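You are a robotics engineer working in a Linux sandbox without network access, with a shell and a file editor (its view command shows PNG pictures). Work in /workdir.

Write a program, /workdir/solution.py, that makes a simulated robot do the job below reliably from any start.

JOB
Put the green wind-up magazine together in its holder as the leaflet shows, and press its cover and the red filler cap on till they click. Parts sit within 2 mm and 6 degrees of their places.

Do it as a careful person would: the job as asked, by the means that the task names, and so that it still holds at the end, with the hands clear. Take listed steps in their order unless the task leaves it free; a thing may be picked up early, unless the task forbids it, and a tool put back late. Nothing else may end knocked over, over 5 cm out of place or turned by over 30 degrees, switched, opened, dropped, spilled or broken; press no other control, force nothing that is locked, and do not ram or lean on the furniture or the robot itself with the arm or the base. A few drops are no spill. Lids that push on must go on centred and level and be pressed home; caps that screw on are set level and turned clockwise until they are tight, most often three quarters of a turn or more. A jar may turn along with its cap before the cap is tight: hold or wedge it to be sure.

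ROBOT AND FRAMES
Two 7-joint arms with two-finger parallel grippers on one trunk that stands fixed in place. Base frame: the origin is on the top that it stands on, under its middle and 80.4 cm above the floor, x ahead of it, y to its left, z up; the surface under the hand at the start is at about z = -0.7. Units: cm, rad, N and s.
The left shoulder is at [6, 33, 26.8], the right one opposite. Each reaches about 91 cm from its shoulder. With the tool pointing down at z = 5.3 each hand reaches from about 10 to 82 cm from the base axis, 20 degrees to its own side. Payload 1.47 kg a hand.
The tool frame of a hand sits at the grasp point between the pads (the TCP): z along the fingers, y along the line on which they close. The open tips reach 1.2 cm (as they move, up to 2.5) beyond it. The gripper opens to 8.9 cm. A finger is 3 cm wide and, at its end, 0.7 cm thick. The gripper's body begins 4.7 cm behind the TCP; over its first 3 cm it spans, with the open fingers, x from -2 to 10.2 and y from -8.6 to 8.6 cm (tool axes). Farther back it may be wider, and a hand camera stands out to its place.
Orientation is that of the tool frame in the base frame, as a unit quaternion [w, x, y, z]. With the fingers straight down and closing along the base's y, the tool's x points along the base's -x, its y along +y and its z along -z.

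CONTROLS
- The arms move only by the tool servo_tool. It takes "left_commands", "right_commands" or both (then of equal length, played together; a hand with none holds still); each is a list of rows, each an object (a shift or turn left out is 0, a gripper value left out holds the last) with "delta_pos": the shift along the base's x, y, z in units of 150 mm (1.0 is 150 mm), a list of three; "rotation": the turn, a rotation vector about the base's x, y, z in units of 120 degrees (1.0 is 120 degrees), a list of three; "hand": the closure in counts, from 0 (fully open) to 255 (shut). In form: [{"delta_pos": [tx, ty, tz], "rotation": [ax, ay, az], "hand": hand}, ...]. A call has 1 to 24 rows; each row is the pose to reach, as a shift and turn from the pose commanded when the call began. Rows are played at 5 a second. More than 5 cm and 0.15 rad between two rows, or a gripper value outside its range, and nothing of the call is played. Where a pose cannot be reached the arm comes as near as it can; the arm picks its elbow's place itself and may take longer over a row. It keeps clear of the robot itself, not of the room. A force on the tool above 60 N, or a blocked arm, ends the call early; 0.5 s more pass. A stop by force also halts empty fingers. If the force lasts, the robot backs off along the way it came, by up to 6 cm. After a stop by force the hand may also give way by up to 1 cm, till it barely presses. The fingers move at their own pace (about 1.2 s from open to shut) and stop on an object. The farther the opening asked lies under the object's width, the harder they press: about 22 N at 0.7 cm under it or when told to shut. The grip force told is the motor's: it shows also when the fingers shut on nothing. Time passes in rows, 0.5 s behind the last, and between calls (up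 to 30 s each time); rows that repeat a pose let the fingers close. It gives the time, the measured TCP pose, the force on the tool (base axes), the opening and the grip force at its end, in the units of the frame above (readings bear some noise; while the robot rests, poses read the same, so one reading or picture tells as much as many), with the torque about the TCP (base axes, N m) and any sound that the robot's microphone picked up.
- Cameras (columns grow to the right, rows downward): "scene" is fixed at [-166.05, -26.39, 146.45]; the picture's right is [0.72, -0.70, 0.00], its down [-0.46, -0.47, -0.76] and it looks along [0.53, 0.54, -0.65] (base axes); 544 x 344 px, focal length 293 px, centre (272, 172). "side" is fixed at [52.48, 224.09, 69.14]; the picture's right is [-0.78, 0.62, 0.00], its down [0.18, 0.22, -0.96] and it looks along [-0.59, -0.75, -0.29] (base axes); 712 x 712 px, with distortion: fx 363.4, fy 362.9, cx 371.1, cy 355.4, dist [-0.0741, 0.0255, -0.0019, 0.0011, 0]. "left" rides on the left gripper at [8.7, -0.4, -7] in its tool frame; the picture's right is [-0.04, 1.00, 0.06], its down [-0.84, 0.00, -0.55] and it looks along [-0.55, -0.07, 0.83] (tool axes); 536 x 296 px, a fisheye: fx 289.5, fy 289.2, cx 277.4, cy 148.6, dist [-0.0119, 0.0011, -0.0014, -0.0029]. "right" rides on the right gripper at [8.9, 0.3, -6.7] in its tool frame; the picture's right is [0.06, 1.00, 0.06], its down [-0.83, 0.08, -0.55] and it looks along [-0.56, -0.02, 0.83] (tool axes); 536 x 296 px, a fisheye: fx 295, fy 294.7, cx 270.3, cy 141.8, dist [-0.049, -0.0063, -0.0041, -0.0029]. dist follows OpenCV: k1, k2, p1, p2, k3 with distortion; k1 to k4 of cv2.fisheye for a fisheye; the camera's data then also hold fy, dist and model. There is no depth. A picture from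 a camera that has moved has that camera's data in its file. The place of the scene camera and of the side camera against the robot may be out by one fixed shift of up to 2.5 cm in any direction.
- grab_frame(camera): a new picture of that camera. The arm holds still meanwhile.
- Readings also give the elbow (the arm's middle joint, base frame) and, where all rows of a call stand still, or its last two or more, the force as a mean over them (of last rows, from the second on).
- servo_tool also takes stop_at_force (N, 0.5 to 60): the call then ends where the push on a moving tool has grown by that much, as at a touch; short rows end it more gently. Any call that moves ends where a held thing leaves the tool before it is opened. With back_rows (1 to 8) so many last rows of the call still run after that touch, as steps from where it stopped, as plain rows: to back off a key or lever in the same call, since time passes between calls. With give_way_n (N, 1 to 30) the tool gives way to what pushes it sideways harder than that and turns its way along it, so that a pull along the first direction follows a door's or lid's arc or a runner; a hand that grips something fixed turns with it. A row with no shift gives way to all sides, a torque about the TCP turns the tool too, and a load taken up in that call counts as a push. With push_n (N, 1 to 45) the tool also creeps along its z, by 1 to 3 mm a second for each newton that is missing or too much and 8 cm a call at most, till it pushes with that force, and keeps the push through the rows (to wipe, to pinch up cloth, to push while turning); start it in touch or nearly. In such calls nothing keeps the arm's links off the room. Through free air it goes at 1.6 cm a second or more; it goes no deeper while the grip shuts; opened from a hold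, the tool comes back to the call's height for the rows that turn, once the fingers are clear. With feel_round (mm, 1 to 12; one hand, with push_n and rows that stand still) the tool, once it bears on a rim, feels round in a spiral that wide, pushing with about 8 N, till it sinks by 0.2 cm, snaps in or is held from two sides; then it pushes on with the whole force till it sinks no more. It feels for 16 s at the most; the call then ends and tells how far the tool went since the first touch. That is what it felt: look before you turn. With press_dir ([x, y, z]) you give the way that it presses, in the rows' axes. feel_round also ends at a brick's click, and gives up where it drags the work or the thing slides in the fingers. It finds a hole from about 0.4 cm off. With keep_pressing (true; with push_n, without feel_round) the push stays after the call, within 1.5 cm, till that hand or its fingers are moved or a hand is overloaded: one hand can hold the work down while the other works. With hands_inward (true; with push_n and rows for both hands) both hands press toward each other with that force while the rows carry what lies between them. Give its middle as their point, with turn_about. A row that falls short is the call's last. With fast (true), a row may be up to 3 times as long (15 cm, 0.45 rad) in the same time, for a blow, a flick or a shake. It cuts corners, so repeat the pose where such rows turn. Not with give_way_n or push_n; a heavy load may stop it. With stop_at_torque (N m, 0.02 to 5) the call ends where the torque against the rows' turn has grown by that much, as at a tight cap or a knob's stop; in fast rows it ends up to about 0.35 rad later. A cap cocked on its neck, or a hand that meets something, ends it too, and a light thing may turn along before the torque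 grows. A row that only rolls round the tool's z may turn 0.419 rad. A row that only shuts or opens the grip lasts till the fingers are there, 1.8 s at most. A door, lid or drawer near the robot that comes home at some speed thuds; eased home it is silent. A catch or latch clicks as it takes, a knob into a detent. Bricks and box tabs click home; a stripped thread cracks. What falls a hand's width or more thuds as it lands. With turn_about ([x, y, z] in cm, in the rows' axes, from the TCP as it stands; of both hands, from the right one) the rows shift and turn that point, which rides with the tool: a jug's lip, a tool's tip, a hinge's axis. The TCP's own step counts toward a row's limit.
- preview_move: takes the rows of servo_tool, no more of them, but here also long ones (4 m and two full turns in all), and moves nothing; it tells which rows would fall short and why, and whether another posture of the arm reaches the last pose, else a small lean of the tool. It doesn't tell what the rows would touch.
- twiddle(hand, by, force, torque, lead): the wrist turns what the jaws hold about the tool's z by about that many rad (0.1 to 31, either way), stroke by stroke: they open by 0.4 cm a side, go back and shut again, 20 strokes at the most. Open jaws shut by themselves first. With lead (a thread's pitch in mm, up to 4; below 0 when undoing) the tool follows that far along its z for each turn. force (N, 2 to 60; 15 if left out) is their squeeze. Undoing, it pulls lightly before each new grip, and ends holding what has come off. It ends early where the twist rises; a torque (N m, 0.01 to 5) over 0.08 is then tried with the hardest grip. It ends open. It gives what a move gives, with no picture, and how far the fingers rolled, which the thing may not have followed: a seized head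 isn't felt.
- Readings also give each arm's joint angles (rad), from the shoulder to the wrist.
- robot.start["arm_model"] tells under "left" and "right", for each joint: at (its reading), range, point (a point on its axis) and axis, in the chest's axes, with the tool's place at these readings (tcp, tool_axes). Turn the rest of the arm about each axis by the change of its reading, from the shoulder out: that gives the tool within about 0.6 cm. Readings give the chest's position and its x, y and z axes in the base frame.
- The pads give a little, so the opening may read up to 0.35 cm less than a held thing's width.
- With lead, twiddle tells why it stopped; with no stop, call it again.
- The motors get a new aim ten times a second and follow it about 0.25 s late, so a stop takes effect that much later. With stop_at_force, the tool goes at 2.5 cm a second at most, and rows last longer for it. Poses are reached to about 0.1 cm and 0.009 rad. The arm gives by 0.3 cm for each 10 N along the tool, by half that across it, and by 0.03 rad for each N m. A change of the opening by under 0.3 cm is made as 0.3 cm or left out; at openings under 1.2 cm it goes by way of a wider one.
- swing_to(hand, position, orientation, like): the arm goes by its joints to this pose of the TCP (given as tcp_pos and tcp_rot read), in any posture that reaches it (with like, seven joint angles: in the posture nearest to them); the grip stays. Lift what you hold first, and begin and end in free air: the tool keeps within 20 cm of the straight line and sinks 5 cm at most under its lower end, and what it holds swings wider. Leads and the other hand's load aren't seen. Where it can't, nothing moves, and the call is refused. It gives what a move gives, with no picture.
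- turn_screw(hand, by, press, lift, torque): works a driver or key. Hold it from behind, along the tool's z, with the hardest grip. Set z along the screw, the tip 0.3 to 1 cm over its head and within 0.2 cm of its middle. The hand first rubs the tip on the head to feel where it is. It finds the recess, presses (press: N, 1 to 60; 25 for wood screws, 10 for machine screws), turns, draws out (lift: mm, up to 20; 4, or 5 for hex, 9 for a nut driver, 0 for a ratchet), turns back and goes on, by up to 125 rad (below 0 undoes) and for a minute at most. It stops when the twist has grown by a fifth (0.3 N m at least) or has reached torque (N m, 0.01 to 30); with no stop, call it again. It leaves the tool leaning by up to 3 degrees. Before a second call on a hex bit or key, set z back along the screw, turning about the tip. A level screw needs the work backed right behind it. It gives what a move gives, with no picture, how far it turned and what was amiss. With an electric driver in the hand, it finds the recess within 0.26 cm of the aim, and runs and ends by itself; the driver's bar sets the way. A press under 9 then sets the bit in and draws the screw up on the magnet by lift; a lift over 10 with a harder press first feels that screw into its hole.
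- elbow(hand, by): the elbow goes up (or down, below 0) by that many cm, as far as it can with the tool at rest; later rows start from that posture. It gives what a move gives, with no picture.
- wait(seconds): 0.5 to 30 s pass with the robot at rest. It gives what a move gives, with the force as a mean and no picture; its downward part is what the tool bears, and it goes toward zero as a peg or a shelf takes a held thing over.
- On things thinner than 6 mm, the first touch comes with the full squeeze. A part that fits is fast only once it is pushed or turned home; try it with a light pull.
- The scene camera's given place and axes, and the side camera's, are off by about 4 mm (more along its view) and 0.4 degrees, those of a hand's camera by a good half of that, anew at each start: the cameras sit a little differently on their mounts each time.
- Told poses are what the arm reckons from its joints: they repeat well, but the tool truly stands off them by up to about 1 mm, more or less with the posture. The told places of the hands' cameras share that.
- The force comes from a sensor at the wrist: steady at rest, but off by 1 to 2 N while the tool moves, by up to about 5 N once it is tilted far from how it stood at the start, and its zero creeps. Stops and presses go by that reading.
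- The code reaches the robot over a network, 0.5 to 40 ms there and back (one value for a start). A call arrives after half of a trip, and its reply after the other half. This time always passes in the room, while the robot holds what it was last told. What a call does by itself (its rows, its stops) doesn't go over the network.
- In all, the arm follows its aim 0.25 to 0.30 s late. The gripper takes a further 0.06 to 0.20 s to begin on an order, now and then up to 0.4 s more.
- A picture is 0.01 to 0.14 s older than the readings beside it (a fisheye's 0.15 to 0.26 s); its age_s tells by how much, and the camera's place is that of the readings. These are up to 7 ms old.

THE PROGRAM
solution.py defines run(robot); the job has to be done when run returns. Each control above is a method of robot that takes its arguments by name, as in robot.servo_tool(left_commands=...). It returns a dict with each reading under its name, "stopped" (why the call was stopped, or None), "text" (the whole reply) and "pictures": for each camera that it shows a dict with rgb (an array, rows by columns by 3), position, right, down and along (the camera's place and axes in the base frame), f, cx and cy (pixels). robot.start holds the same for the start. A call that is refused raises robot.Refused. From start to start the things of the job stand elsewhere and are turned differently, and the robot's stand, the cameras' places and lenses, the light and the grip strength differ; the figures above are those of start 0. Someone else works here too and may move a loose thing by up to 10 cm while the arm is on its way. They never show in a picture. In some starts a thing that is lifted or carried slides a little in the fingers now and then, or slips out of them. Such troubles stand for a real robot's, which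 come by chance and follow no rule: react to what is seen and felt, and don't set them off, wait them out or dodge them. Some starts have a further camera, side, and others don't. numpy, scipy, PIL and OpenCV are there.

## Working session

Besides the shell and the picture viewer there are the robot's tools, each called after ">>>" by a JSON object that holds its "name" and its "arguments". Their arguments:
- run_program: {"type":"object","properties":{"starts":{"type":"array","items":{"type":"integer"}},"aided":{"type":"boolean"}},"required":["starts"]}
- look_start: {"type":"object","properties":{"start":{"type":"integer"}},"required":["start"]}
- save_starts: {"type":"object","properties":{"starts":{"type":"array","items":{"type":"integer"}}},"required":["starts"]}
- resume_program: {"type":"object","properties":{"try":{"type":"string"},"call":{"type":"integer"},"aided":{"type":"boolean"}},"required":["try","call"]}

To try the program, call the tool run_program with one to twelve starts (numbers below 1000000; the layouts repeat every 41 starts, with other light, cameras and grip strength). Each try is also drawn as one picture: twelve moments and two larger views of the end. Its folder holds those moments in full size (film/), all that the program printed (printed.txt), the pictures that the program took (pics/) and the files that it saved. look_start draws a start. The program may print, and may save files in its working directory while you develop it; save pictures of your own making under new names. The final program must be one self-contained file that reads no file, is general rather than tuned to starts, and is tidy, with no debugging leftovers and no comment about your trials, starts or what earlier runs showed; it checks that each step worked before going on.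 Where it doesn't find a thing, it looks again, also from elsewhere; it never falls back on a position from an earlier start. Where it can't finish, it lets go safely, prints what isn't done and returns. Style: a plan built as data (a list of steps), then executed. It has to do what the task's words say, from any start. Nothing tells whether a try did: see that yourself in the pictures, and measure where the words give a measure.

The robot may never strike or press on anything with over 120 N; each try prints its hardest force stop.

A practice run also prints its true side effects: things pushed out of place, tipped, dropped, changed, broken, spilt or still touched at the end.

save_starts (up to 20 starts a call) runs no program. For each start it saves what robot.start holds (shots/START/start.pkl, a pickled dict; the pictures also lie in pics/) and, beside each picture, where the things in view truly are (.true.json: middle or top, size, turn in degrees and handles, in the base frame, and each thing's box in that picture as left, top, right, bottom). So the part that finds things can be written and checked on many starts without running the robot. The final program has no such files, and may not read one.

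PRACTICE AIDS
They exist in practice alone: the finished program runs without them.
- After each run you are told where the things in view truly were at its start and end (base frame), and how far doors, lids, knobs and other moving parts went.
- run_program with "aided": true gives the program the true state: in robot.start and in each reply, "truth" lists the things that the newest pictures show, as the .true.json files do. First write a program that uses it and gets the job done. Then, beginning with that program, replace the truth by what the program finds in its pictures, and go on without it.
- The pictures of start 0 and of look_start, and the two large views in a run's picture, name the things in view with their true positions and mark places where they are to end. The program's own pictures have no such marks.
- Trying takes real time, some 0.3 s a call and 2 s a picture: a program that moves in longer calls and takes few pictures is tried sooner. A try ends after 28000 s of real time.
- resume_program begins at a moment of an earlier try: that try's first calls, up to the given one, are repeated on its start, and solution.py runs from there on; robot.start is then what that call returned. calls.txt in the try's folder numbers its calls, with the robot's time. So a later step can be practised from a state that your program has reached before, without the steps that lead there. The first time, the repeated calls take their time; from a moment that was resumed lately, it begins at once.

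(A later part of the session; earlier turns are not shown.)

```bash
cd /workdir && cat src/g_find.py src/h_bench.py
```

```text
# ---------------------------------------------------------------- finding things

OPPONENTS = np.array([[1, -1, 0], [0, 1, -1], [1 / 3, 1 / 3, 1 / 3]], np.float32).T


def ground_grid(centre, half, cell, height):
    """Points of a level square, x along the first index."""
    steps = np.arange(-half, half + cell / 2, cell)
    return np.stack(np.meshgrid(centre[0] + steps, centre[1] + steps, [height], indexing="ij"), -1)[:, :, 0]


def frame_kernel(yaw, cell, outer, inner=(0, 0)):
    """Averages over a turned rectangle, less an inner one; both are given by their half sides."""
    points = np.abs(ground_grid((0, 0), cell * np.ceil(np.hypot(*outer) / cell), cell, 0) @ turn(yaw * UP))[..., :2]
    inside = np.all(points < outer, axis=-1) & ~np.all(points < inner, axis=-1)
    return (inside / inside.sum()).astype(np.float32)


def outline_score(field, outline, yaw, scale):
    """At each cell, how well an edge field shows the outline, turned and scaled to cells."""
    points, along = (outline[:, :2] @ turn(-yaw * UP))[..., :2].swapaxes(0, 1)
    cells = np.round(points * scale).astype(int)
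    half = np.abs(cells).max()
    kernel = np.zeros((2 * half + 1, 2 * half + 1, 2), np.float32)
    np.add.at(kernel, tuple(cells.T + half), across_field(along[:, ::-1]) / len(cells))
    return sum(cv2.filter2D(field[..., k], -1, kernel[..., k], borderType=cv2.BORDER_CONSTANT) for k in (0, 1))


def in_holder(holder):
    shell = Thing(SHELL, holder.position)
    shell.state = holder.state
    return shell


class Overview:
    """A view from high above the bench, with the pixels that show the robot and those that show the bare top."""

    def __init__(self, view, robot_spheres):
        self.view = view
        self.robot = np.zeros(view.image.shape[:2], np.uint8)
        for *centre, radius in robot_spheres:
            away = centre - view.eye
            ring = COMPASS @ np.linalg.svd(away[None])[2][1:]
            rays = unit(away) * np.sqrt(max(away @ away - radius ** 2, 1)) + radius * ring
            if (unit(rays) @ view.camera.axes[:, 2]).max() > 0.5:
                cv2.fillPoly(self.robot, [view.project(view.eye + rays).astype(np.int32)], 1)
        colours = np.log(cv2.GaussianBlur(view.image, (0, 0), 1.2) + 0.1)
        slope = np.linalg.norm(np.gradient(colours, axis=(0, 1)), axis=(0, 3))
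        smooth = ndimage.binary_erosion(slope < 0.025 + 2.5 * np.percentile(slope, 25), iterations=2, border_value=1)
        lit = smooth & (view.image.mean(2) > 0.25)
        middle = lit & (self.robot == 0)
        middle[:, :120] = middle[:, -120:] = False
        colours = cv2.GaussianBlur(np.log(view.image + 0.03) @ OPPONENTS, (0, 0), 2.3)
        self.colour = np.median(colours[middle if middle.any() else ...].reshape(-1, 3), axis=0)
        self.chroma = np.linalg.norm((colours - self.colour)[..., :2], axis=2)
        patches = ndimage.label(lit & (self.chroma < 0.15))[0]
        areas = np.bincount(patches.ravel(), weights=patches.ravel() > 0)
        self.bare = ndimage.binary_dilation(areas[patches] > 0.2 * areas.max(), iterations=3).astype(np.uint8)

    def sees(self, points):
        seen = self.view.sees(points.reshape(-1, 3)).reshape(points.shape[:-1])
        return seen & (sample(self.robot, self.view.project(points), cv2.INTER_NEAREST) == 0)

    @lru_cache(32)
    def from_above(self, height, cell):
        """A level grid under the camera, and on it: what is seen, colours, edges and the share of bare bench near by."""
        grid = ground_grid(self.view.eye, 34, cell, height)
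        pixels, seen = self.view.project(grid), self.sees(grid)
        image = sample(self.view.image, pixels)
        field = cv2.GaussianBlur(edge_field(image, seen if seen.any() else ...), (0, 0), 0.6) * seen[..., None]
        bare, weight = (cv2.blur(mask.astype(np.float32), (36, 36))
                        for mask in (sample(self.bare, pixels) * seen, seen))
        return grid, seen, np.log(image + 0.03) @ OPPONENTS - self.colour, field, bare / (weight + 1e-3)

    def spot_holder(self, level):
        """Looks for a green oblong in a frame of wood."""
        cell = 0.4
        grid, seen, colours, _, _ = self.from_above(level + 1.2, cell)
        red, yellow = colours[..., 0].clip(-0.3, 0.35) * seen, (colours @ (0.3, 1, 0)).clip(0, 0.3) * seen
        best, holder = 0.11, None
        for yaw in np.radians(np.arange(-180, 0, 3)):
            inside, frame = frame_kernel(yaw, cell, (8.3, 2.8)), frame_kernel(yaw, cell, (10.6, 4.4), (8.7, 3.1))
            outside = frame_kernel(yaw, cell, (12.5, 6.2), (11.3, 5.0))
            score = np.minimum(cv2.filter2D(red, -1, frame) - cv2.filter2D(red, -1, inside),
                               1.5 * (cv2.filter2D(yellow, -1, inside) - cv2.filter2D(yellow, -1, outside)))
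            score *= cv2.filter2D(yellow, -1, frame) > 0.14
            if score.max() > best:
                best, holder = score.max(), Thing(HOLDER, grid.reshape(-1, 3)[score.argmax()] - 0.3 * UP, yaw)
        if holder:
            fit([self.view], [holder, in_holder(holder)], holder.free(2, X, Y) + holder.free(0.1, YAW, SCALE),
                (8, 6, 4, 3), tinted=True)
        return holder

    def spot_part(self, like):
        """The best few places that show the outline and colour of a part which lies as high as `like`."""
        shape, body = like.shape, like.shape.solids[0]
        cell = 0.4 if shape is COVER else 0.2
        solids = shape.solids[:2] if shape.turns == ROUND else [body]
        yaws = [0.0] if shape.turns == ROUND else np.arange(0, np.pi, 1.5 * cell / body.high[0])
        scores = 0
        for solid in solids[::-1]:
            grid, seen, colours, field, bare = self.from_above(round(like.world(solid.high)[2], 1), cell)
            outline = solid.edges(500 * UP, 0.5 * cell)
            scores += np.array([outline_score(field, outline, yaw, like.state[SCALE] / cell) for yaw in yaws])
        colours = cv2.GaussianBlur(colours, (0, 0), 0.5 * body.high[1] / cell)
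        off_colour = np.abs(colours - colours.clip(*np.array(shape.colour).T)) @ (2, 1.5, 1)
        setting = bare.clip(0, 0.35) - 0.35 - off_colour
        merit = (scores.max(0) / len(solids) + setting) * seen
        peaks = np.argwhere((merit == ndimage.maximum_filter(merit, 15)) & (merit > 0.15))
        return [(merit[i, j], setting[i, j],
                 Thing(shape, np.r_[grid[i, j, :2], like.state[Z]], yaws[scores[:, i, j].argmax()], like.size))
                for i, j in sorted(peaks, key=lambda peak: -merit[tuple(peak)])[:12]]


def find_part(overviews, like, others, plausible):
    """The part at the plausible place, not taken by another thing, that the pictures bear out best, with its merit."""
    spots = sorted((spot for overview in overviews for spot in overview.spot_part(like)), key=lambda spot: -spot[0])
    tried = []
    for _, setting, part in spots:
        taken = any(other.covers(part.position) for other in [*others, *[thing for _, thing in tried]])
        if taken or not plausible(part.position) or len(tried) == 6:
            continue
        supports = []
        for overview in overviews:
            if overview.sees(part.position[None] + UP).all():
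                trial = part.moved_to(part.pose)
                measure([overview.view], trial, others, (3, 2, 1.5))
                supports.append(support([overview.view], trial, others))
        supports = sorted(supports)[len(supports) // 3:]
        tried.append((setting + sum(supports) / (len(supports) + 0.25), part))
    find_part.tried = tried
    return max(tried, key=lambda entry: entry[0], default=(0.0, None))


def best_lie(views, guesses, around):
    """Lets each guess at a part shift and tilt freely; gives the one that the pictures bear out best, with its support."""
    for guess in guesses:
        unknowns = guess.free(1, X, Y, Z) + guess.free(0.3, ROLL, NOD) + guess.free(0.3, YAW) * (guess.shape.turns < ROUND)
        fit(views, [guess], unknowns, (10, 8, 6, 4, 3, 2, 1.5), around)
    return max(((support(views, guess, around), guess) for guess in guesses), key=lambda entry: entry[0])


def right_way_round(views, part, around):
    """The part as it is or turned end for end, whichever the pictures bear out better."""
    def merit(trial):
        total = 0.0
        for view in views:
            measure([view], trial, around)
            total += support([view], trial, around)
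        return total

    return max((part.moved_to(part.pose.turned(angle)) for angle in (0, np.pi)), key=merit)


def calibrate(views, holder, unknowns, around=()):
    """Fits those unknowns of the holder together with the errors in the cameras' mountings."""
    things = [holder, in_holder(holder)]
    for error in {id(view.mount_error): view.mount_error for view in views}.values():
        unknowns = unknowns + [(error, index, 0.2 if index < 3 else 0.004) for index in range(6)]
    fit(views, things, unknowns, (14, 10, 7, 5, 3, 2), around, tinted=True)
    return fit(views, things, unknowns, (3, 2, 2, 1.5, 1.5), around)


def carve_relief(overviews, level, holder, parts, posts):
    """The height of what else stands on the bench: space through which the bench or the kit is seen is empty.

    The robot's own `posts`, and the ground near them that it hides from every view, are left out.
    """
    cells = np.stack(np.meshgrid(*map(np.arange, (*GRID_SHAPE[:2], TALLEST + 1)), indexing="ij"), -1)
    points = cells + GRID_CORNER + level * UP
    near = np.all(np.abs(holder.pose.local(points)) < (62, 40, 50), axis=-1)
    seen, empty, pale = np.zeros((3, *near.shape), int)
    for overview in overviews:
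        view, bare = overview.view, overview.bare.copy()
        for thing in (holder, *parts):
            outline = thing.world(thing.edges(view.eye, 1.0)[:, 0])
            if view.sees(outline).any():
                outline = cv2.convexHull(view.project(outline).astype(np.int32))
                cv2.polylines(cv2.fillConvexPoly(bare, outline, 1), [outline], True, 1, 10)
        visible, pixels = overview.sees(points[near]), view.project(points[near])
        seen[near] += visible
        empty[near] += visible * sample(bare, pixels, cv2.INTER_NEAREST)
        pale[near] += visible & (sample(overview.chroma, pixels) < 0.3)
    solid = empty == 0
    standing = np.cumprod(solid, axis=2).astype(bool)
    from_post = np.abs(points[:, :, :1, :2] - posts).max(3).min(2)
    standing[(from_post < 22) & (seen[..., 0] == 0)] = False
    # The coloured cap of a clear bottle seems to float.
    floating = ndimage.binary_opening(solid & (seen > 1) & (pale == 0) & (cells[..., 2] < 18), np.ones((2, 2, 2)))
    return ndimage.grey_opening(((standing | floating) * (cells[..., 2] + 1)).max(2) * (from_post > 9), 2)
# ---------------------------------------------------------------- moving about and looking

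NO_LOAD = np.zeros((0, 3))
SURVEY_HEIGHT = 46
ALL_ROUND = np.radians([0, 180, 25, -25, 155, -155, 55, -55, 125, -125, 90, -90])
# Corners of the zone round the holder that the arms may use: along the bench, and toward the wall behind it.
WORK_ZONE = np.array([(side * x, y, 0) for side in (-1, 1) for x, y in ((64, -58), (66, 0), (55, 26), (20, 33))])
# The plainest last, when the places of the others are taken.
PARTS = (COVER, TUBE, CAP, IDLER, WHEEL, FEED, DRUM, BALLAST)


class Bench:
    """The two arms, of which one works while the other is parked, and what they know of the bench."""

    def __init__(self, robot):
        readings = dict(robot.start)
        self.arms = [Arm(robot, side, readings) for side in ("right", "left")]
        self.space = Space(self.arms)
        self.working = None
        self.holder = self.shell = None
        self.holder_for = {}  # the holder's state as each calibrated arm measures it
        self.overviews, self.surveys = [], 0
        self.loose, self.fitted = {}, {}

    @property
    def things(self):
        return [self.holder, self.shell, *self.loose.values(), *self.fitted.values()]

    @property
    def level(self):
        """The height of the bench top, on which the robot stands too."""
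        return self.holder.world(HOLDER.solids[0].low)[2] if self.holder else -0.5

    def others(self, shape):
        return [thing for thing in self.things if thing.shape is not shape]

    def travel(self, arm, goal, load=NO_LOAD, least=-1.0):
        """Takes the hand to the goal; False if there is no way with that much room."""
        if self.working not in (None, arm):
            idle = self.working
            if not self.travel(idle, idle.chain(idle.parking)[2]):
                return False
            self.working = None
        room, stops = self.space.route(arm, goal, load)
        if room < least:
            arm.barred.append(goal)
            return False
        self.working = arm
        return all(arm.swing(pose, joints) for pose, joints in stops)

    def park(self, arm, work):
        """Moves the arm high up, away from the place of work and as far to its own side as it may go."""
        side, places = np.sign(arm.shoulder[1]), []
        for radius, outward, twist in product((26, 33, 40), np.linspace(-0.6, 1.5, 8), (-2, 0, 2)):
            pose = arm.from_polar(radius, side * outward, 56, twist, 0)
            if self.space.room_at(arm, [pose], FULL_OPENING) >= AMPLE:
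                merit = np.hypot(*(pose.position - work)[:2]) + 10 * outward - abs(twist - arm.polar(arm.aim)[3])
                places.append((merit, pose))
        for _, pose in sorted(places, key=lambda place: -place[0])[:12]:
            if self.travel(arm, pose, least=0):
                break
        arm.parking, self.working = arm.joints, None

    def choose(self, offers):
        """Of `offers(arm)`, each (room, choice), the first with ample room or else the roomiest, with its arm.

        The working arm is preferred.
        """
        best = -np.inf, None, None
        for arm in sorted(self.arms, key=lambda arm: arm is not self.working):
            handicap = 0.2 * abs(best[0]) if best[1] else 0.0
            for room, choice in offers(arm):
                if min(room, AMPLE) > best[0] + handicap:
                    best, handicap = (room, arm, choice), 0.01
                if best[0] >= AMPLE:
                    return best
        return best

    def view(self, target, distances, slants, headings):
        """A picture of the target from the first of these places that leaves room, or None."""
        def offers(arm):
            for distance, heading in product(distances, headings):
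                pose = arm.looking_at(target, distance, heading, slant)
                if self.space.sight_gap(arm, pose, target) > 1.5:
                    yield self.space.room_at(arm, [pose], FULL_OPENING, NO_LOAD), pose

        for slant in slants:
            for _ in range(3):
                room, arm, pose = self.choose(offers)
                if room < 1:
                    break
                if self.travel(arm, pose):
                    arm.set_opening(FULL_OPENING)
                    return arm.look()
        return None

    def overview(self, spot, heading, distances=(SURVEY_HEIGHT,)):
        """Adds a picture from above the spot, if possible with the hand at that heading; None if out of reach."""
        view = self.view(np.r_[spot[:2], self.level], distances, (0, 0.25, 0.5), heading + ALL_ROUND)
        if view is None:
            return None
        links = [spheres for arm in self.arms for spheres in arm.links(arm.joints)]
        self.overviews.append(Overview(view, np.vstack([self.space.posts, *links])))
        return self.overviews[-1]

    def find_holder(self):
        """Searches the bench ahead, and trusts a sighting once a picture from right above bears it out."""
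        ahead = np.array([24.0, 6.0, 0.0])
        for arm in self.arms:
            arm.rise(TALLEST + 8, 3.0)
            arm.parking = arm.joints
        self.park(self.arms[1], ahead)
        for offset in ((0, 0, 0), (0, 24, 0), (0, -18, 0), (12, 8, 0), (-8, 0, 0), (4, 42, 0)):
            spot = ahead + offset
            for _ in range(3):
                overview = self.overview(spot, np.pi)
                holder = overview and overview.spot_holder(self.level)
                if not holder:
                    break
                if np.linalg.norm(holder.position - spot) < 9 and support([overview.view], holder, [in_holder(holder)]) > 0.3:
                    self.holder, self.shell = holder, in_holder(holder)
                    return
                spot = holder.position
        raise Trouble("the holder with the green shell was not found")

    def make_room(self):
        zone = WORK_ZONE * np.sign(self.holder.pose.axes[0, 1])
        self.space.allow(np.c_[self.holder.pose.world(zone), np.zeros(len(zone))])
        for arm in sorted(self.arms, key=lambda arm: arm is not self.working):
            self.park(arm, self.holder.position)

    def unseen_spots(self, overviews):
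        """Spots round the holder that none of the pictures shows, those amid the largest patch first."""
        grid = ground_grid((0, 0), 36, 2, 0).reshape(-1, 3)
        spots = self.holder.pose.at_height(self.level + 1).world(grid[(np.hypot(*grid.T[:2]) < 35) & (abs(grid[:, 1]) < 21)])
        spots = spots[~np.any([overview.sees(spots) for overview in overviews], axis=0)]
        spots = [spot for spot in spots if gap_between(beads(spot, spot, 0, 1), self.space.posts) > 2]
        return sorted(spots, key=lambda spot: -np.sum(np.linalg.norm(spots - spot, axis=1) < 7))

    def survey(self):
        """Finds the loose parts and what else stands round the holder. Each survey looks from other places."""
        first, aside = len(self.overviews), COMPASS[19 * self.surveys % len(COMPASS)] * 7 * bool(self.surveys)
        heading = self.holder.state[YAW] + np.pi / 2 + self.surveys
        for spot in ((0, -12), (26, -8), (24, 13), (0, 13), (-26, 13), (-28, -8)):
            self.overview(self.holder.pose.world(np.r_[spot + aside, 0]), heading)
        for _ in range(4):
            any(self.overview(spot, heading, (SURVEY_HEIGHT, 36)) for spot in self.unseen_spots(self.overviews[first:])[2::5])
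        if not self.surveys:
            first = 0
            calibrate([overview.view for overview in self.overviews], self.holder,
                      self.holder.free(1, X, Y, Z) + self.holder.free(0.05, YAW, SCALE))
        self.surveys += 1
        self.loose = {}
        for shape in PARTS:
            if shape not in self.fitted:
                self.recognise(shape, self.overviews[first:], lambda at: np.all(abs(self.holder.pose.local(at)) < (45, 34, 9)))
        self.carve()

    def recognise(self, shape, overviews, plausible):
        """Notes where the part lies on the bench, if the pictures show it; gives how well they do."""
        merit, part = find_part(overviews, Thing(shape, self.level * UP, 0.0, self.holder.size), self.others(shape), plausible)
        self.loose.pop(shape, None)
        if merit > 0.12:
            self.loose[shape] = part
        return merit

    def carve(self):
        posts = np.array([np.zeros(2), *[arm.shoulder[:2] for arm in self.arms]])
        self.space.set_relief(carve_relief(self.overviews, self.level, self.holder, self.loose.values(), posts), self.level)

    def perched(self, pose):
        return pose.position[2] > self.level + 0.6 or pose.axes[2, 2] < 0.995

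    def locate(self, shape):
        """Finds the part afresh near its last known place, or by a new survey."""
        if shape not in self.loose:
            self.survey()
        if shape not in self.loose:
            raise Trouble(f"the {shape.name} was not found")
        last, overviews, merit = self.loose[shape], [], 0.0
        heading = self.holder.state[YAW] + np.pi / 2 + len(self.overviews) % 2 * np.pi
        for quarter, distances in ((0, (30, 38, SURVEY_HEIGHT)), (np.pi / 2, (38, SURVEY_HEIGHT))):
            if merit < 0.42:
                overviews += filter(None, [self.overview(last.position, heading + quarter, distances)])
                merit = self.recognise(shape, overviews, lambda at: np.linalg.norm(at - last.position) < 15)
        if merit < 0.42 and self.holder.covers(last.position, 4):
            self.find_perched(last, overviews)
        if shape not in self.loose:
            raise Trouble(f"the {shape.name} is not near where it was")
        self.carve()
        if shape.turns == 1 and not self.perched(self.loose[shape].pose):
            self.orient(self.loose[shape], overviews[-1].view)
        return self.loose[shape]

    def find_perched(self, last, overviews):
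        """Looks from three sides for a part that lies somewhere on the holder or the magazine."""
        target = np.r_[last.position[:2], self.holder.state[Z] + 1.5]
        views = [self.view(target, (20, 27), (0.5, 0.25), self.holder.state[YAW] + side + ALL_ROUND[[0, 2, 3, 6, 7]])
                 for side in (1.2, 3.3, 5.1)]
        guesses = [last]
        for overview, height in product(overviews, (0, RIM, PIN_TOP)):
            spots = overview.spot_part(Thing(last.shape, self.holder.world(height * UP), 0.0, last.size))
            guesses += [part for _, _, part in spots if self.holder.covers(part.position, 2)][:3]
        if last.shape.turns == 1:
            guesses += [guess.moved_to(guess.pose.turned(np.pi)) for guess in guesses]
        merit, part = best_lie([*filter(None, views), *[overview.view for overview in overviews]], guesses, self.others(last.shape))
        if merit > 0.3:
            self.loose[last.shape] = part

    def orient(self, part, view):
        """Tells the part's two ends apart, with the help of a picture from its side."""
        side = self.view(part.position + UP, (19, 26, 34), (0.55, 0.3), part.state[YAW] + np.pi / 2 + ALL_ROUND)
        self.loose[part.shape] = right_way_round([view, side] if side else [view], part, self.others(part.shape))

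    def touch(self, arm, point, tolerance):
        """Lowers the shut fingers onto the point; gives how much higher than that they met something."""
        goal = Pose(point + tip_reach(0) * UP, tool_axes(np.arctan2(arm.aim.axes[1, 0], arm.aim.axes[0, 0])))
        arm.slide(goal.shifted(2.2 * UP))
        arm.set_opening(0)
        return arm.lower(goal, tolerance, tolerance)

    def hover(self, arm, point):
        """Takes the hand, upright, to where its tips are 3 cm over the point."""
        poses = [Pose(point + (3 + tip_reach(0)) * UP, tool_axes(heading)) for heading in self.holder.state[YAW] + ALL_ROUND]
        poses.sort(key=arm.aim.apart)
        if not self.travel(arm, max(poses, key=lambda pose: min(AMPLE, self.space.room_at(arm, [pose], arm.opening)))):
            raise Trouble(f"the {arm.side} hand found no way to the holder")

    def calibration_views(self, arm):
        """Pictures of the holder from far and from near, in directions that differ as much as there is room for."""
        def roomy(distance, slants):
            poses = [arm.looking_at(self.holder.position, distance, heading, slant)
                     for heading, slant in product(np.radians(np.arange(0, 360, 20)), slants)]
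            return [pose for pose in poses if self.space.room_at(arm, [pose], FULL_OPENING, NO_LOAD) >= 2]

        near = roomy(19, (-0.05, 0.55))
        chosen = near[:1]
        while len(chosen) < min(6, len(near)):
            chosen.append(max(near, key=lambda pose: min(
                np.linalg.norm((pose.axes - other.axes) * [[1], [1], [2.5]]) for other in chosen)))
        chosen.sort(key=lambda pose: arm.polar(pose)[3])
        chosen[:0] = sorted(roomy(38, (0, 0.3)), key=lambda pose: arm.polar(pose)[3])[:1]
        arm.set_opening(FULL_OPENING)
        return [arm.look() for pose in chosen if self.travel(arm, pose, least=1.0)]

    def calibrate(self, arm):
        """Measures the holder, and the mounting of the arm's camera, by sight and by one touch."""
        if arm in self.holder_for:
            self.holder.state[:] = self.holder_for[arm]
            return
        views, around = self.calibration_views(arm), self.things[2:]
        holder = self.holder.moved_to(self.holder.pose)
        sizes = holder.free(0.05, SCALE, STRETCH) * (not self.holder_for)
        unknowns = holder.free(1, X, Y) + holder.free(0.05, YAW) + sizes
        if len(views) < 3 or calibrate(views, holder, unknowns + holder.free(1, Z), around) < 0.25:
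            raise Trouble(f"the {arm.side} camera could not be calibrated on the holder")
        if sizes and support(views, in_holder(holder), around) < support(
                views, in_holder(holder.moved_to(holder.pose.turned(np.pi))), around):
            holder.state[YAW] += np.pi
        highest = RIM + COVER.top if COVER in self.fitted else BED + DRUM.top if self.fitted else PIN_TOP
        top = holder.world(np.r_[PINS[1], highest])
        self.hover(arm, top)
        higher = self.touch(arm, top, 0.7)
        arm.rise(top[2] + 6)
        if abs(higher) > 0.6:
            raise Trouble("the shell's pin was not felt where it was seen")
        holder.state[Z] += higher
        calibrate(views, holder, unknowns, around)
        holder.state[Z] += top[2] + higher - holder.world(highest * UP)[2]
        self.holder.state[:] = self.holder_for[arm] = holder.state
```

```bash
cd /workdir && cat src/i_job.py
```

```text
# ---------------------------------------------------------------- assembling

@dataclass
class Seat:
    """A part's place in the shell's frame, and how the fingers fit in beside it there."""
    at: tuple
    depth: float          # of the finger tips under the part's top
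    slack: float          # a part that stops higher than this has missed its seat
    heading: float = 0.0  # of the fingers' width
    offset: float = 0.0   # of the fingers along their width
    proud: float = 0.0    # how much higher it rests till it is pressed home


SEATS = {
    DRUM: Seat((*PINS[1], BED), 0.8, 1.2),
    WHEEL: Seat((*PINS[0], BED), 1.1, 1.2),
    IDLER: Seat((*PINS[2], BED), 0.8, 1.2, -0.4, 0.55),
    FEED: Seat((*PINS[3], BED), 0.8, 1.2, 0.5),
    TUBE: Seat((5.95, 1.75, BED), 0.95, 0.3),
    BALLAST: Seat((5.48, -0.85, BED), 0.8, 0.3, np.pi / 2),
    COVER: Seat((0, 0, RIM), 1.3, 0.22, proud=0.2),
    CAP: Seat((*FILLER_HOLE, RIM + COVER.top - 0.36), 0.85, 0.6, proud=0.2)}
NUDGES = ((0.1, 0), (0, 0.08), (0, -0.08), (-0.1, 0), (0.16, 0.07), (0.16, -0.07))
WIDE_PLAY, CLOSE_PLAY = 1.4, 0.55  # of the open fingers round a part, on the bench and in the magazine


@dataclass
class Move:
    """A part's move: the tool's pose in the part's frame, and the part's goal in the holder's."""
    arm: Arm
    part: Thing
    grip: Pose
    goal: Pose
    into_seat: bool

    @property
    def width(self):
        return width_across(self.part, self.grip.axes)

    @property
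    def held(self):
        """The part where the fingers now have it."""
        return self.part.moved_to(self.arm.pose.carry(self.grip.inverse()))


def width_across(part, axes):
    """The part's width between the fingers of a tool that has these axes in the part's frame."""
    body = part.shape.solids[0]
    return (body.high - body.low)[np.abs(axes[:2, 1]).argmax()] * part.state[SCALE]


def grip_pose(part, heading, depth, offset=0.0, pitch=0.0):
    """The tool's pose in the part's frame, with the middle of the tips' edge `depth` under the part's top."""
    axes, body = tool_axes(heading, pitch), part.shape.solids[0]
    middle = (body.low + body.high)[:2] / 2 * part.state[SCALE] + offset * axes[:2, 0]
    tips = np.r_[middle, (part.shape.top - depth) * part.state[STRETCH]]
    return Pose(tips - tip_reach(width_across(part, axes)) * axes[:, 2], axes)


def deep_grip(part, heading, off_centre, pitch):
    """The size of the patch held, and the grip, with the tips as deep as the bench and a round part's disc allow."""
    shape, edge = part.shape, np.linspace(-1.5, 1.5, 61)
    flat = 0.03 if shape.turns == ROUND else min(1.5, width_across(part, tool_axes(heading + np.pi / 2)) / 2)
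    offset = off_centre * (1.1 + flat)
    along, rise = (offset + edge) * np.cos(pitch), edge * np.sin(pitch)
    ground = np.full(len(edge), 0.3)
    if shape.turns == ROUND:
        hub, disc = shape.solids[:2]
        ground[along ** 2 < 1.2 * (disc.radius ** 2 - hub.radius ** 2)] = disc.high[2] + 0.17
    depth = shape.top - (ground - rise).max()
    patch = min(depth - rise[abs(along) <= flat].min(), flat + along[-1], flat - along[0])
    return patch, grip_pose(part, heading, depth, offset, pitch)


def backed_off(tool, distance):
    return tool.shifted(-distance * tool.axes[:, 2])


class Job(Bench):
    """The steps of the assembly."""

    def __init__(self, robot):
        super().__init__(robot)
        self.carrying = None
        self.clicks_before = {}

    @property
    def clicks(self):
        return sum(arm.clicks for arm in self.arms)

    @property
    def carry_level(self):
        """The height at which a part's foot passes over the magazine."""
        return self.shell.world((RIM + COVER.top if COVER in self.fitted else BED + DRUM.top) * UP)[2] + 1.1

    def seat_in_holder(self, shape):
        return Pose(SEATS[shape].at * self.holder.size[[0, 0, 1]], np.eye(3))

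    def play(self, pose):
        return CLOSE_PLAY if self.holder.covers(pose.position, 2) else WIDE_PLAY

    def room_to_grip(self, arm, part, pose, grip):
        """The room that arm and fingers have to take or leave the part in that pose."""
        tool, opening = pose.carry(grip), width_across(part, grip.axes) + self.play(pose)
        room = self.space.room_at(arm, [tool, tool.shifted(4 * UP), backed_off(tool, 9)], opening)
        near = [other.spheres() for other in self.others(part.shape)
                if room > -np.inf and np.linalg.norm(other.position - pose.position) < 25]
        if not near:
            return room
        gap = gap_between(np.vstack([tip_spheres(tool, opening), hand_spheres(tool, opening)]), np.vstack(near))
        return min(room, max(6 * gap, gap))

    def moves_into_seat(self, arm, part):
        """The ways in which the arm can take the part and seat it, each with its room."""
        seat, goal = SEATS[part.shape], self.seat_in_holder(part.shape)
        for flip in (0, 1):
            grip = grip_pose(part, seat.heading + flip * np.pi, seat.depth, seat.offset * (-1) ** flip)
            tool = self.holder.pose.carry(goal).carry(grip)
            room = self.space.room_at(arm, [tool, tool.shifted(3 * UP)], width_across(part, grip.axes))
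            if room == -np.inf:
                continue
            angles = 2 * np.pi * np.arange(part.shape.turns) / part.shape.turns
            alike = [part.moved_to(part.pose.turned(angle)) for angle in angles]
            for same in sorted(alike, key=lambda same: abs(arm.polar(same.pose.carry(grip))[3] - arm.polar(tool)[3])):
                yield min(room, self.room_to_grip(arm, part, same.pose, grip)), Move(arm, same, grip, goal, True)

    def any_grips(self, arm, part):
        """All grips on the part, leaning ones too, each with its room."""
        headings = {ROUND: 24, 2: 4, 1: 2 if part.shape is COVER else 4}[part.shape.turns]
        headings = 2 * np.pi * np.arange(headings) / headings
        for pitch, off_centre, heading in product((0, 0.25, -0.25, -0.5, 0.5, 0.75), (0, 0.5, -0.5, 1, -1), headings):
            patch, grip = deep_grip(part, heading, off_centre, pitch)
            if patch > 0.3:
                yield min(4 * patch, self.room_to_grip(arm, part, part.pose, grip)), grip
        for offset, heading in product((0, 0.55, -0.55), headings):
            grip = grip_pose(part, heading, SEATS[part.shape].depth, offset)
            yield self.room_to_grip(arm, part, part.pose, grip), grip

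    def free_places(self, part):
        """Poses on the bench near the holder in which the part has 2.5 cm to spare all round, the nearest first."""
        spots = [self.holder.pose.world(np.array([x, y, 0.0])) for x, y in product(range(-21, 22, 7), (-14, -10, 0, 10, 14))]
        others = np.vstack([self.space.posts, *[other.spheres() for other in self.others(part.shape)]])
        for spot in sorted(spots, key=lambda spot: np.linalg.norm(spot - part.position)):
            if any(other.covers(spot) for other in self.others(part.shape)):
                continue
            for angle in ALL_ROUND:
                there = part.moved_to(Pose(spot, self.holder.pose.axes).at_height(self.level).turned(angle))
                if gap_between(there.spheres(), others) > 2.5 and self.space.above_relief(there.spheres() + (0, 0, 3, 0)) > 3:
                    yield there

    def best_move(self, part):
        """Straight into the seat if there is room for that; else to a place on the bench from which there is."""
        room, move = -np.inf, None
        if not self.perched(part.pose):
            room, _, move = self.choose(lambda arm: self.moves_into_seat(arm, part))
        if room < 0.9:
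            wanted, arm, grip = self.choose(lambda arm: self.any_grips(arm, part))
            wanted = min(wanted, 1.5)
            for there in self.free_places(part):
                if room + 0.3 >= wanted:
                    break
                spare = min(wanted, self.room_to_grip(arm, part, there.pose, grip))
                if spare > room + 0.3:
                    spare = min(spare, self.choose(lambda arm: self.moves_into_seat(arm, there))[0])
                if spare > room + 0.3:
                    room, move = spare, Move(arm, part, grip, self.holder.pose.inverse().carry(there.pose), False)
        if room < -1:
            raise Trouble(f"no hand has room to take the {part.shape.name}")
        return move

    def calibrate_cameras(self):
        moves = [self.choose(lambda arm: self.moves_into_seat(arm, part)) for part in self.loose.values()]
        for arm in dict.fromkeys(arm for room, arm, _ in moves if room > 0):
            self.calibrate(arm)

    def check_hold(self):
        move = self.carrying
        if move.arm.opening < move.width - 0.5:
            self.carrying = None
            self.loose[move.part.shape] = move.part.moved_to(move.held.pose.at_height(self.level))
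            raise Trouble(f"the {move.part.shape.name} is not in the fingers")

    def pick(self, move):
        arm, part, around = move.arm, move.part, self.others(move.part.shape)
        opening, views = move.width + self.play(part.pose), []
        arm.set_opening(opening)
        if not self.travel(arm, part.pose.carry(backed_off(move.grip, 9))):
            raise Trouble(f"there is no way to the {part.shape.name}")
        for height in (3.0, 2.0):
            views.append(arm.look())
            measure(views, part, around)
            if support(views[-1:], part, around) < 0.3:
                raise Trouble(f"the {part.shape.name} is not where it was seen")
            arm.slide(part.pose.carry(backed_off(move.grip, height)))
        if arm.lower(part.pose.carry(move.grip), 0.0) > 0.3:
            raise Trouble(f"the fingers met something over the {part.shape.name}")
        arm.set_opening(0)
        if abs(arm.opening - move.width) > 0.3:
            arm.set_opening(max(opening, arm.opening + CLOSE_PLAY))
            raise Trouble(f"the fingers did not close on the {part.shape.name}")
        self.measure_grip(move)
        self.carrying = move
        self.lift(move)
        self.check_hold()

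    def lift(self, move):
        move.arm.rise(self.carry_level + move.grip.position[2], 1.0)

    def measure_grip(self, move):
        """Notes how the part lies in the fingers, which have squared it and centred it between them."""
        view, part = move.arm.look(), move.part
        squared = view.tool.carry(move.grip.inverse())
        along = np.cross(view.tool.axes[:, 1], UP)
        position = squared.position + along * (along @ (part.position - squared.position))
        part.state[[X, Y, YAW]] = *position[:2], turn_between(np.eye(3), squared.axes)[2]
        fit([view], [part], part.free(0.02, X, Y), (3, 2, 1.5), self.others(part.shape))
        move.grip = part.pose.inverse().carry(view.tool)
        self.loose[part.shape] = part

    def carry(self, move, tool):
        arrived = self.travel(move.arm, tool, move.grip.local(move.part.pose.local(move.part.spheres()[:, :3])))
        self.check_hold()
        if not arrived:
            raise Trouble(f"there is no way to carry the {move.part.shape.name}")

    def let_go(self, move):
        """Opens the fingers and leaves the part where it is."""
        self.loose[move.part.shape], self.carrying = move.held, None
        move.arm.set_opening(move.width + CLOSE_PLAY)
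        self.lift(move)

    def put_down(self, move, pose):
        self.carry(move, pose.at_height(self.carry_level).carry(move.grip))
        move.arm.lower(pose.carry(move.grip), 0.6, 1.0)
        self.check_hold()
        self.let_go(move)

    def sight_holder(self, view, around):
        """Corrects the holder's place for the arm's error in its present posture."""
        fit([view], [self.holder, self.shell], self.holder.free(0.1, X, Y) + self.holder.free(0.01, Z, YAW),
            (4, 3, 2, 1.5), around)

    def allow_for_slide(self, move, view):
        """Notes it if the part has slid down in the fingers."""
        held = move.held
        slide = max(np.arange(0, 1.0, 0.05), key=lambda slide: support([view], held.moved_to(held.pose.shifted(-slide * UP)), ()))
        if slide > 0.17:
            move.grip = move.grip.shifted(slide * UP)

    def line_up(self, move):
        """Brings the part over its seat, by way of a place from which the camera sees the shell."""
        def over_seat():
            return self.holder.pose.carry(move.goal).at_height(self.carry_level).carry(move.grip)

        arm, shape = move.arm, move.part.shape
        asides = ((-2, 7.5, 0), (-2, -7.5, 0), (0, 0, 0)) if shape is COVER else ((-4, 0, 0), (-2, 0, 0), (0, 0, 0))
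        lookouts = [over_seat().shifted(over_seat().axes @ aside) for aside in asides]
        self.carry(move, max(lookouts, key=lambda pose: min(1.0, self.space.room_at(arm, [pose], arm.opening))))
        view = arm.look()
        self.allow_for_slide(move, view)
        self.sight_holder(view, [*self.others(shape), move.held])
        arm.slide(over_seat(), 1.0)
        self.check_hold()

    def insert(self, move):
        def goal():
            return self.holder.pose.carry(move.goal).carry(move.grip).shifted(seat.proud * UP)

        def short():
            self.check_hold()
            return arm.pose.position[2] > goal().position[2] + seat.slack and self.clicks == self.clicks_before[shape]

        arm, shape, seat = move.arm, move.part.shape, SEATS[move.part.shape]
        self.clicks_before[shape] = self.clicks
        arm.lower(goal(), 0.5, seat.slack)
        if short():
            self.allow_for_slide(move, arm.look())
        if short() and shape.turns == ROUND:
            arm.slide(arm.aim, rests=3, push_n=10, feel_round=3)
        for nudge in NUDGES:
            if short():
                nudged = goal().shifted(self.holder.pose.axes[:, :2] @ nudge)
                arm.rise(arm.aim.position[2] + 0.3)
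                arm.slide(nudged.at_height(arm.aim.position[2]))
                arm.lower(nudged, 0.5, np.inf)
        if short():
            raise Trouble(f"the {shape.name} did not go in")
        if shape is TUBE:  # Back against its stop, it leaves room for the cover's end wall.
            arm.slide(arm.aim.shifted(-0.15 * self.holder.pose.axes[:, 0]), 0.04, stop_at_force=2.5)
        self.let_go(move)

    def check_seated(self, arm, shape):
        """Feels the height of the part's top, and sees where it lies."""
        seat = SEATS[shape]
        seated = Thing(shape, self.shell.world(np.array(seat.at)), self.holder.state[YAW], self.holder.size)
        higher = self.touch(arm, seated.world(shape.top * UP) + seat.proud * UP, 0.35)
        arm.slide(arm.aim.shifted(6 * UP), 1.0, opening=FULL_OPENING)
        view = arm.look()
        part = self.loose[shape] = seated.moved_to(seated.pose.shifted((higher + seat.proud) * UP))
        self.sight_holder(view, self.things)
        measure([view], part, self.things, (5, 3, 2, 1.5))
        off = np.hypot(*(self.shell.local(part.position) - seat.at)[:2])
        if not -0.3 < higher < 0.2 or off > 0.2 or support([view], part, self.things) < 0.2:
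            raise Trouble(f"the {shape.name} does not sit in its place")
        del self.loose[shape]
        self.fitted[shape] = seated

    def seat(self, shape):
        """Takes the part to its seat, by way of a handier place if need be."""
        for _ in range(3):
            move = self.best_move(self.locate(shape))
            if move.into_seat or move.arm in self.holder_for:
                self.calibrate(move.arm)
            if not self.perched(move.part.pose):
                move.part.state[Z] = self.level
            self.pick(move)
            if move.into_seat:
                self.line_up(move)
                self.insert(move)
                self.check_seated(move.arm, shape)
                return
            self.put_down(move, self.holder.pose.carry(move.goal))
        raise Trouble(f"the {shape.name} could not be brought within reach of its seat")

    def press_home(self, shape):
        """Presses on the middle of the part till it clicks. One that would not click is first set on anew."""
        if shape not in self.fitted:
            self.seat(shape)
        arm, top = self.working, self.fitted[shape].world(shape.top * UP)
        self.hover(arm, top)
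        higher = self.touch(arm, top, 0.5)
        for _ in range(3):
            arm.slide(arm.aim, rests=12, push_n=45)
            higher = self.touch(arm, top, 0.5)
            if self.clicks > self.clicks_before[shape]:
                break
        arm.rise(top[2] + 6)
        if self.clicks == self.clicks_before[shape]:
            self.loose[shape] = self.fitted.pop(shape)
            raise Trouble(f"the {shape.name} did not click")
        if higher > 0.3:
            raise Trouble(f"the {shape.name} clicked but stands too high")

    def recover(self):
        """Sets what is held down on the bench, and lifts the hand off the work."""
        move = self.carrying
        if move:
            self.lift(move)
            places = (there.pose for there in self.free_places(move.held)
                      if self.room_to_grip(move.arm, move.part, there.pose, move.grip) >= 1.5)
            for pose in chain(islice(places, 3), [move.part.pose]):
                try:
                    self.put_down(move, pose)
                except Trouble as trouble:
                    print(f"Setting it down: {trouble}.")
                if not self.carrying:
                    break
            else:
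                move.arm.lower(move.arm.aim.at_height(self.level + move.grip.position[2]), 0.6)
                self.let_go(move)
        if self.working:
            self.working.rise(self.level + 11)

    def withdraw(self):
        if self.working:
            self.travel(self.working, self.working.chain(self.working.parking)[2], least=0.5)


# ---------------------------------------------------------------- the plan

@dataclass
class Step:
    what: str
    action: callable
    arguments: tuple = ()
    tries: int = 2


PLAN = [
    Step("find the holder", Job.find_holder),
    Step("park the arms", Job.make_room),
    Step("survey the bench", Job.survey),
    Step("calibrate the cameras", Job.calibrate_cameras, tries=3),
    *[Step(f"seat the {shape.name}", Job.seat, (shape,), 10) for shape in (DRUM, WHEEL, IDLER, FEED, TUBE, BALLAST)],
    Step("lay the cover on", Job.seat, (COVER,), 10),
    Step("press the cover till it clicks", Job.press_home, (COVER,), 3),
    Step("set the filler cap in", Job.seat, (CAP,), 10),
    Step("press the filler cap till it clicks", Job.press_home, (CAP,), 3),
]


def carry_out(job, step, robot):
    for arm in job.arms:
        arm.barred.clear()
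    for _ in range(step.tries):
        try:
            step.action(job, *step.arguments)
            return True
        except (Trouble, robot.Refused) as trouble:
            print(f"Trying to {step.what}: {trouble}.")
            job.recover()
    return False


def run(robot):
    job, left = Job(robot), list(PLAN)
    while left and carry_out(job, left[0], robot):
        left.pop(0)
    job.withdraw()
    print("Not done: " + "; ".join(step.what for step in left) + "." if left else "The magazine is assembled.")
```

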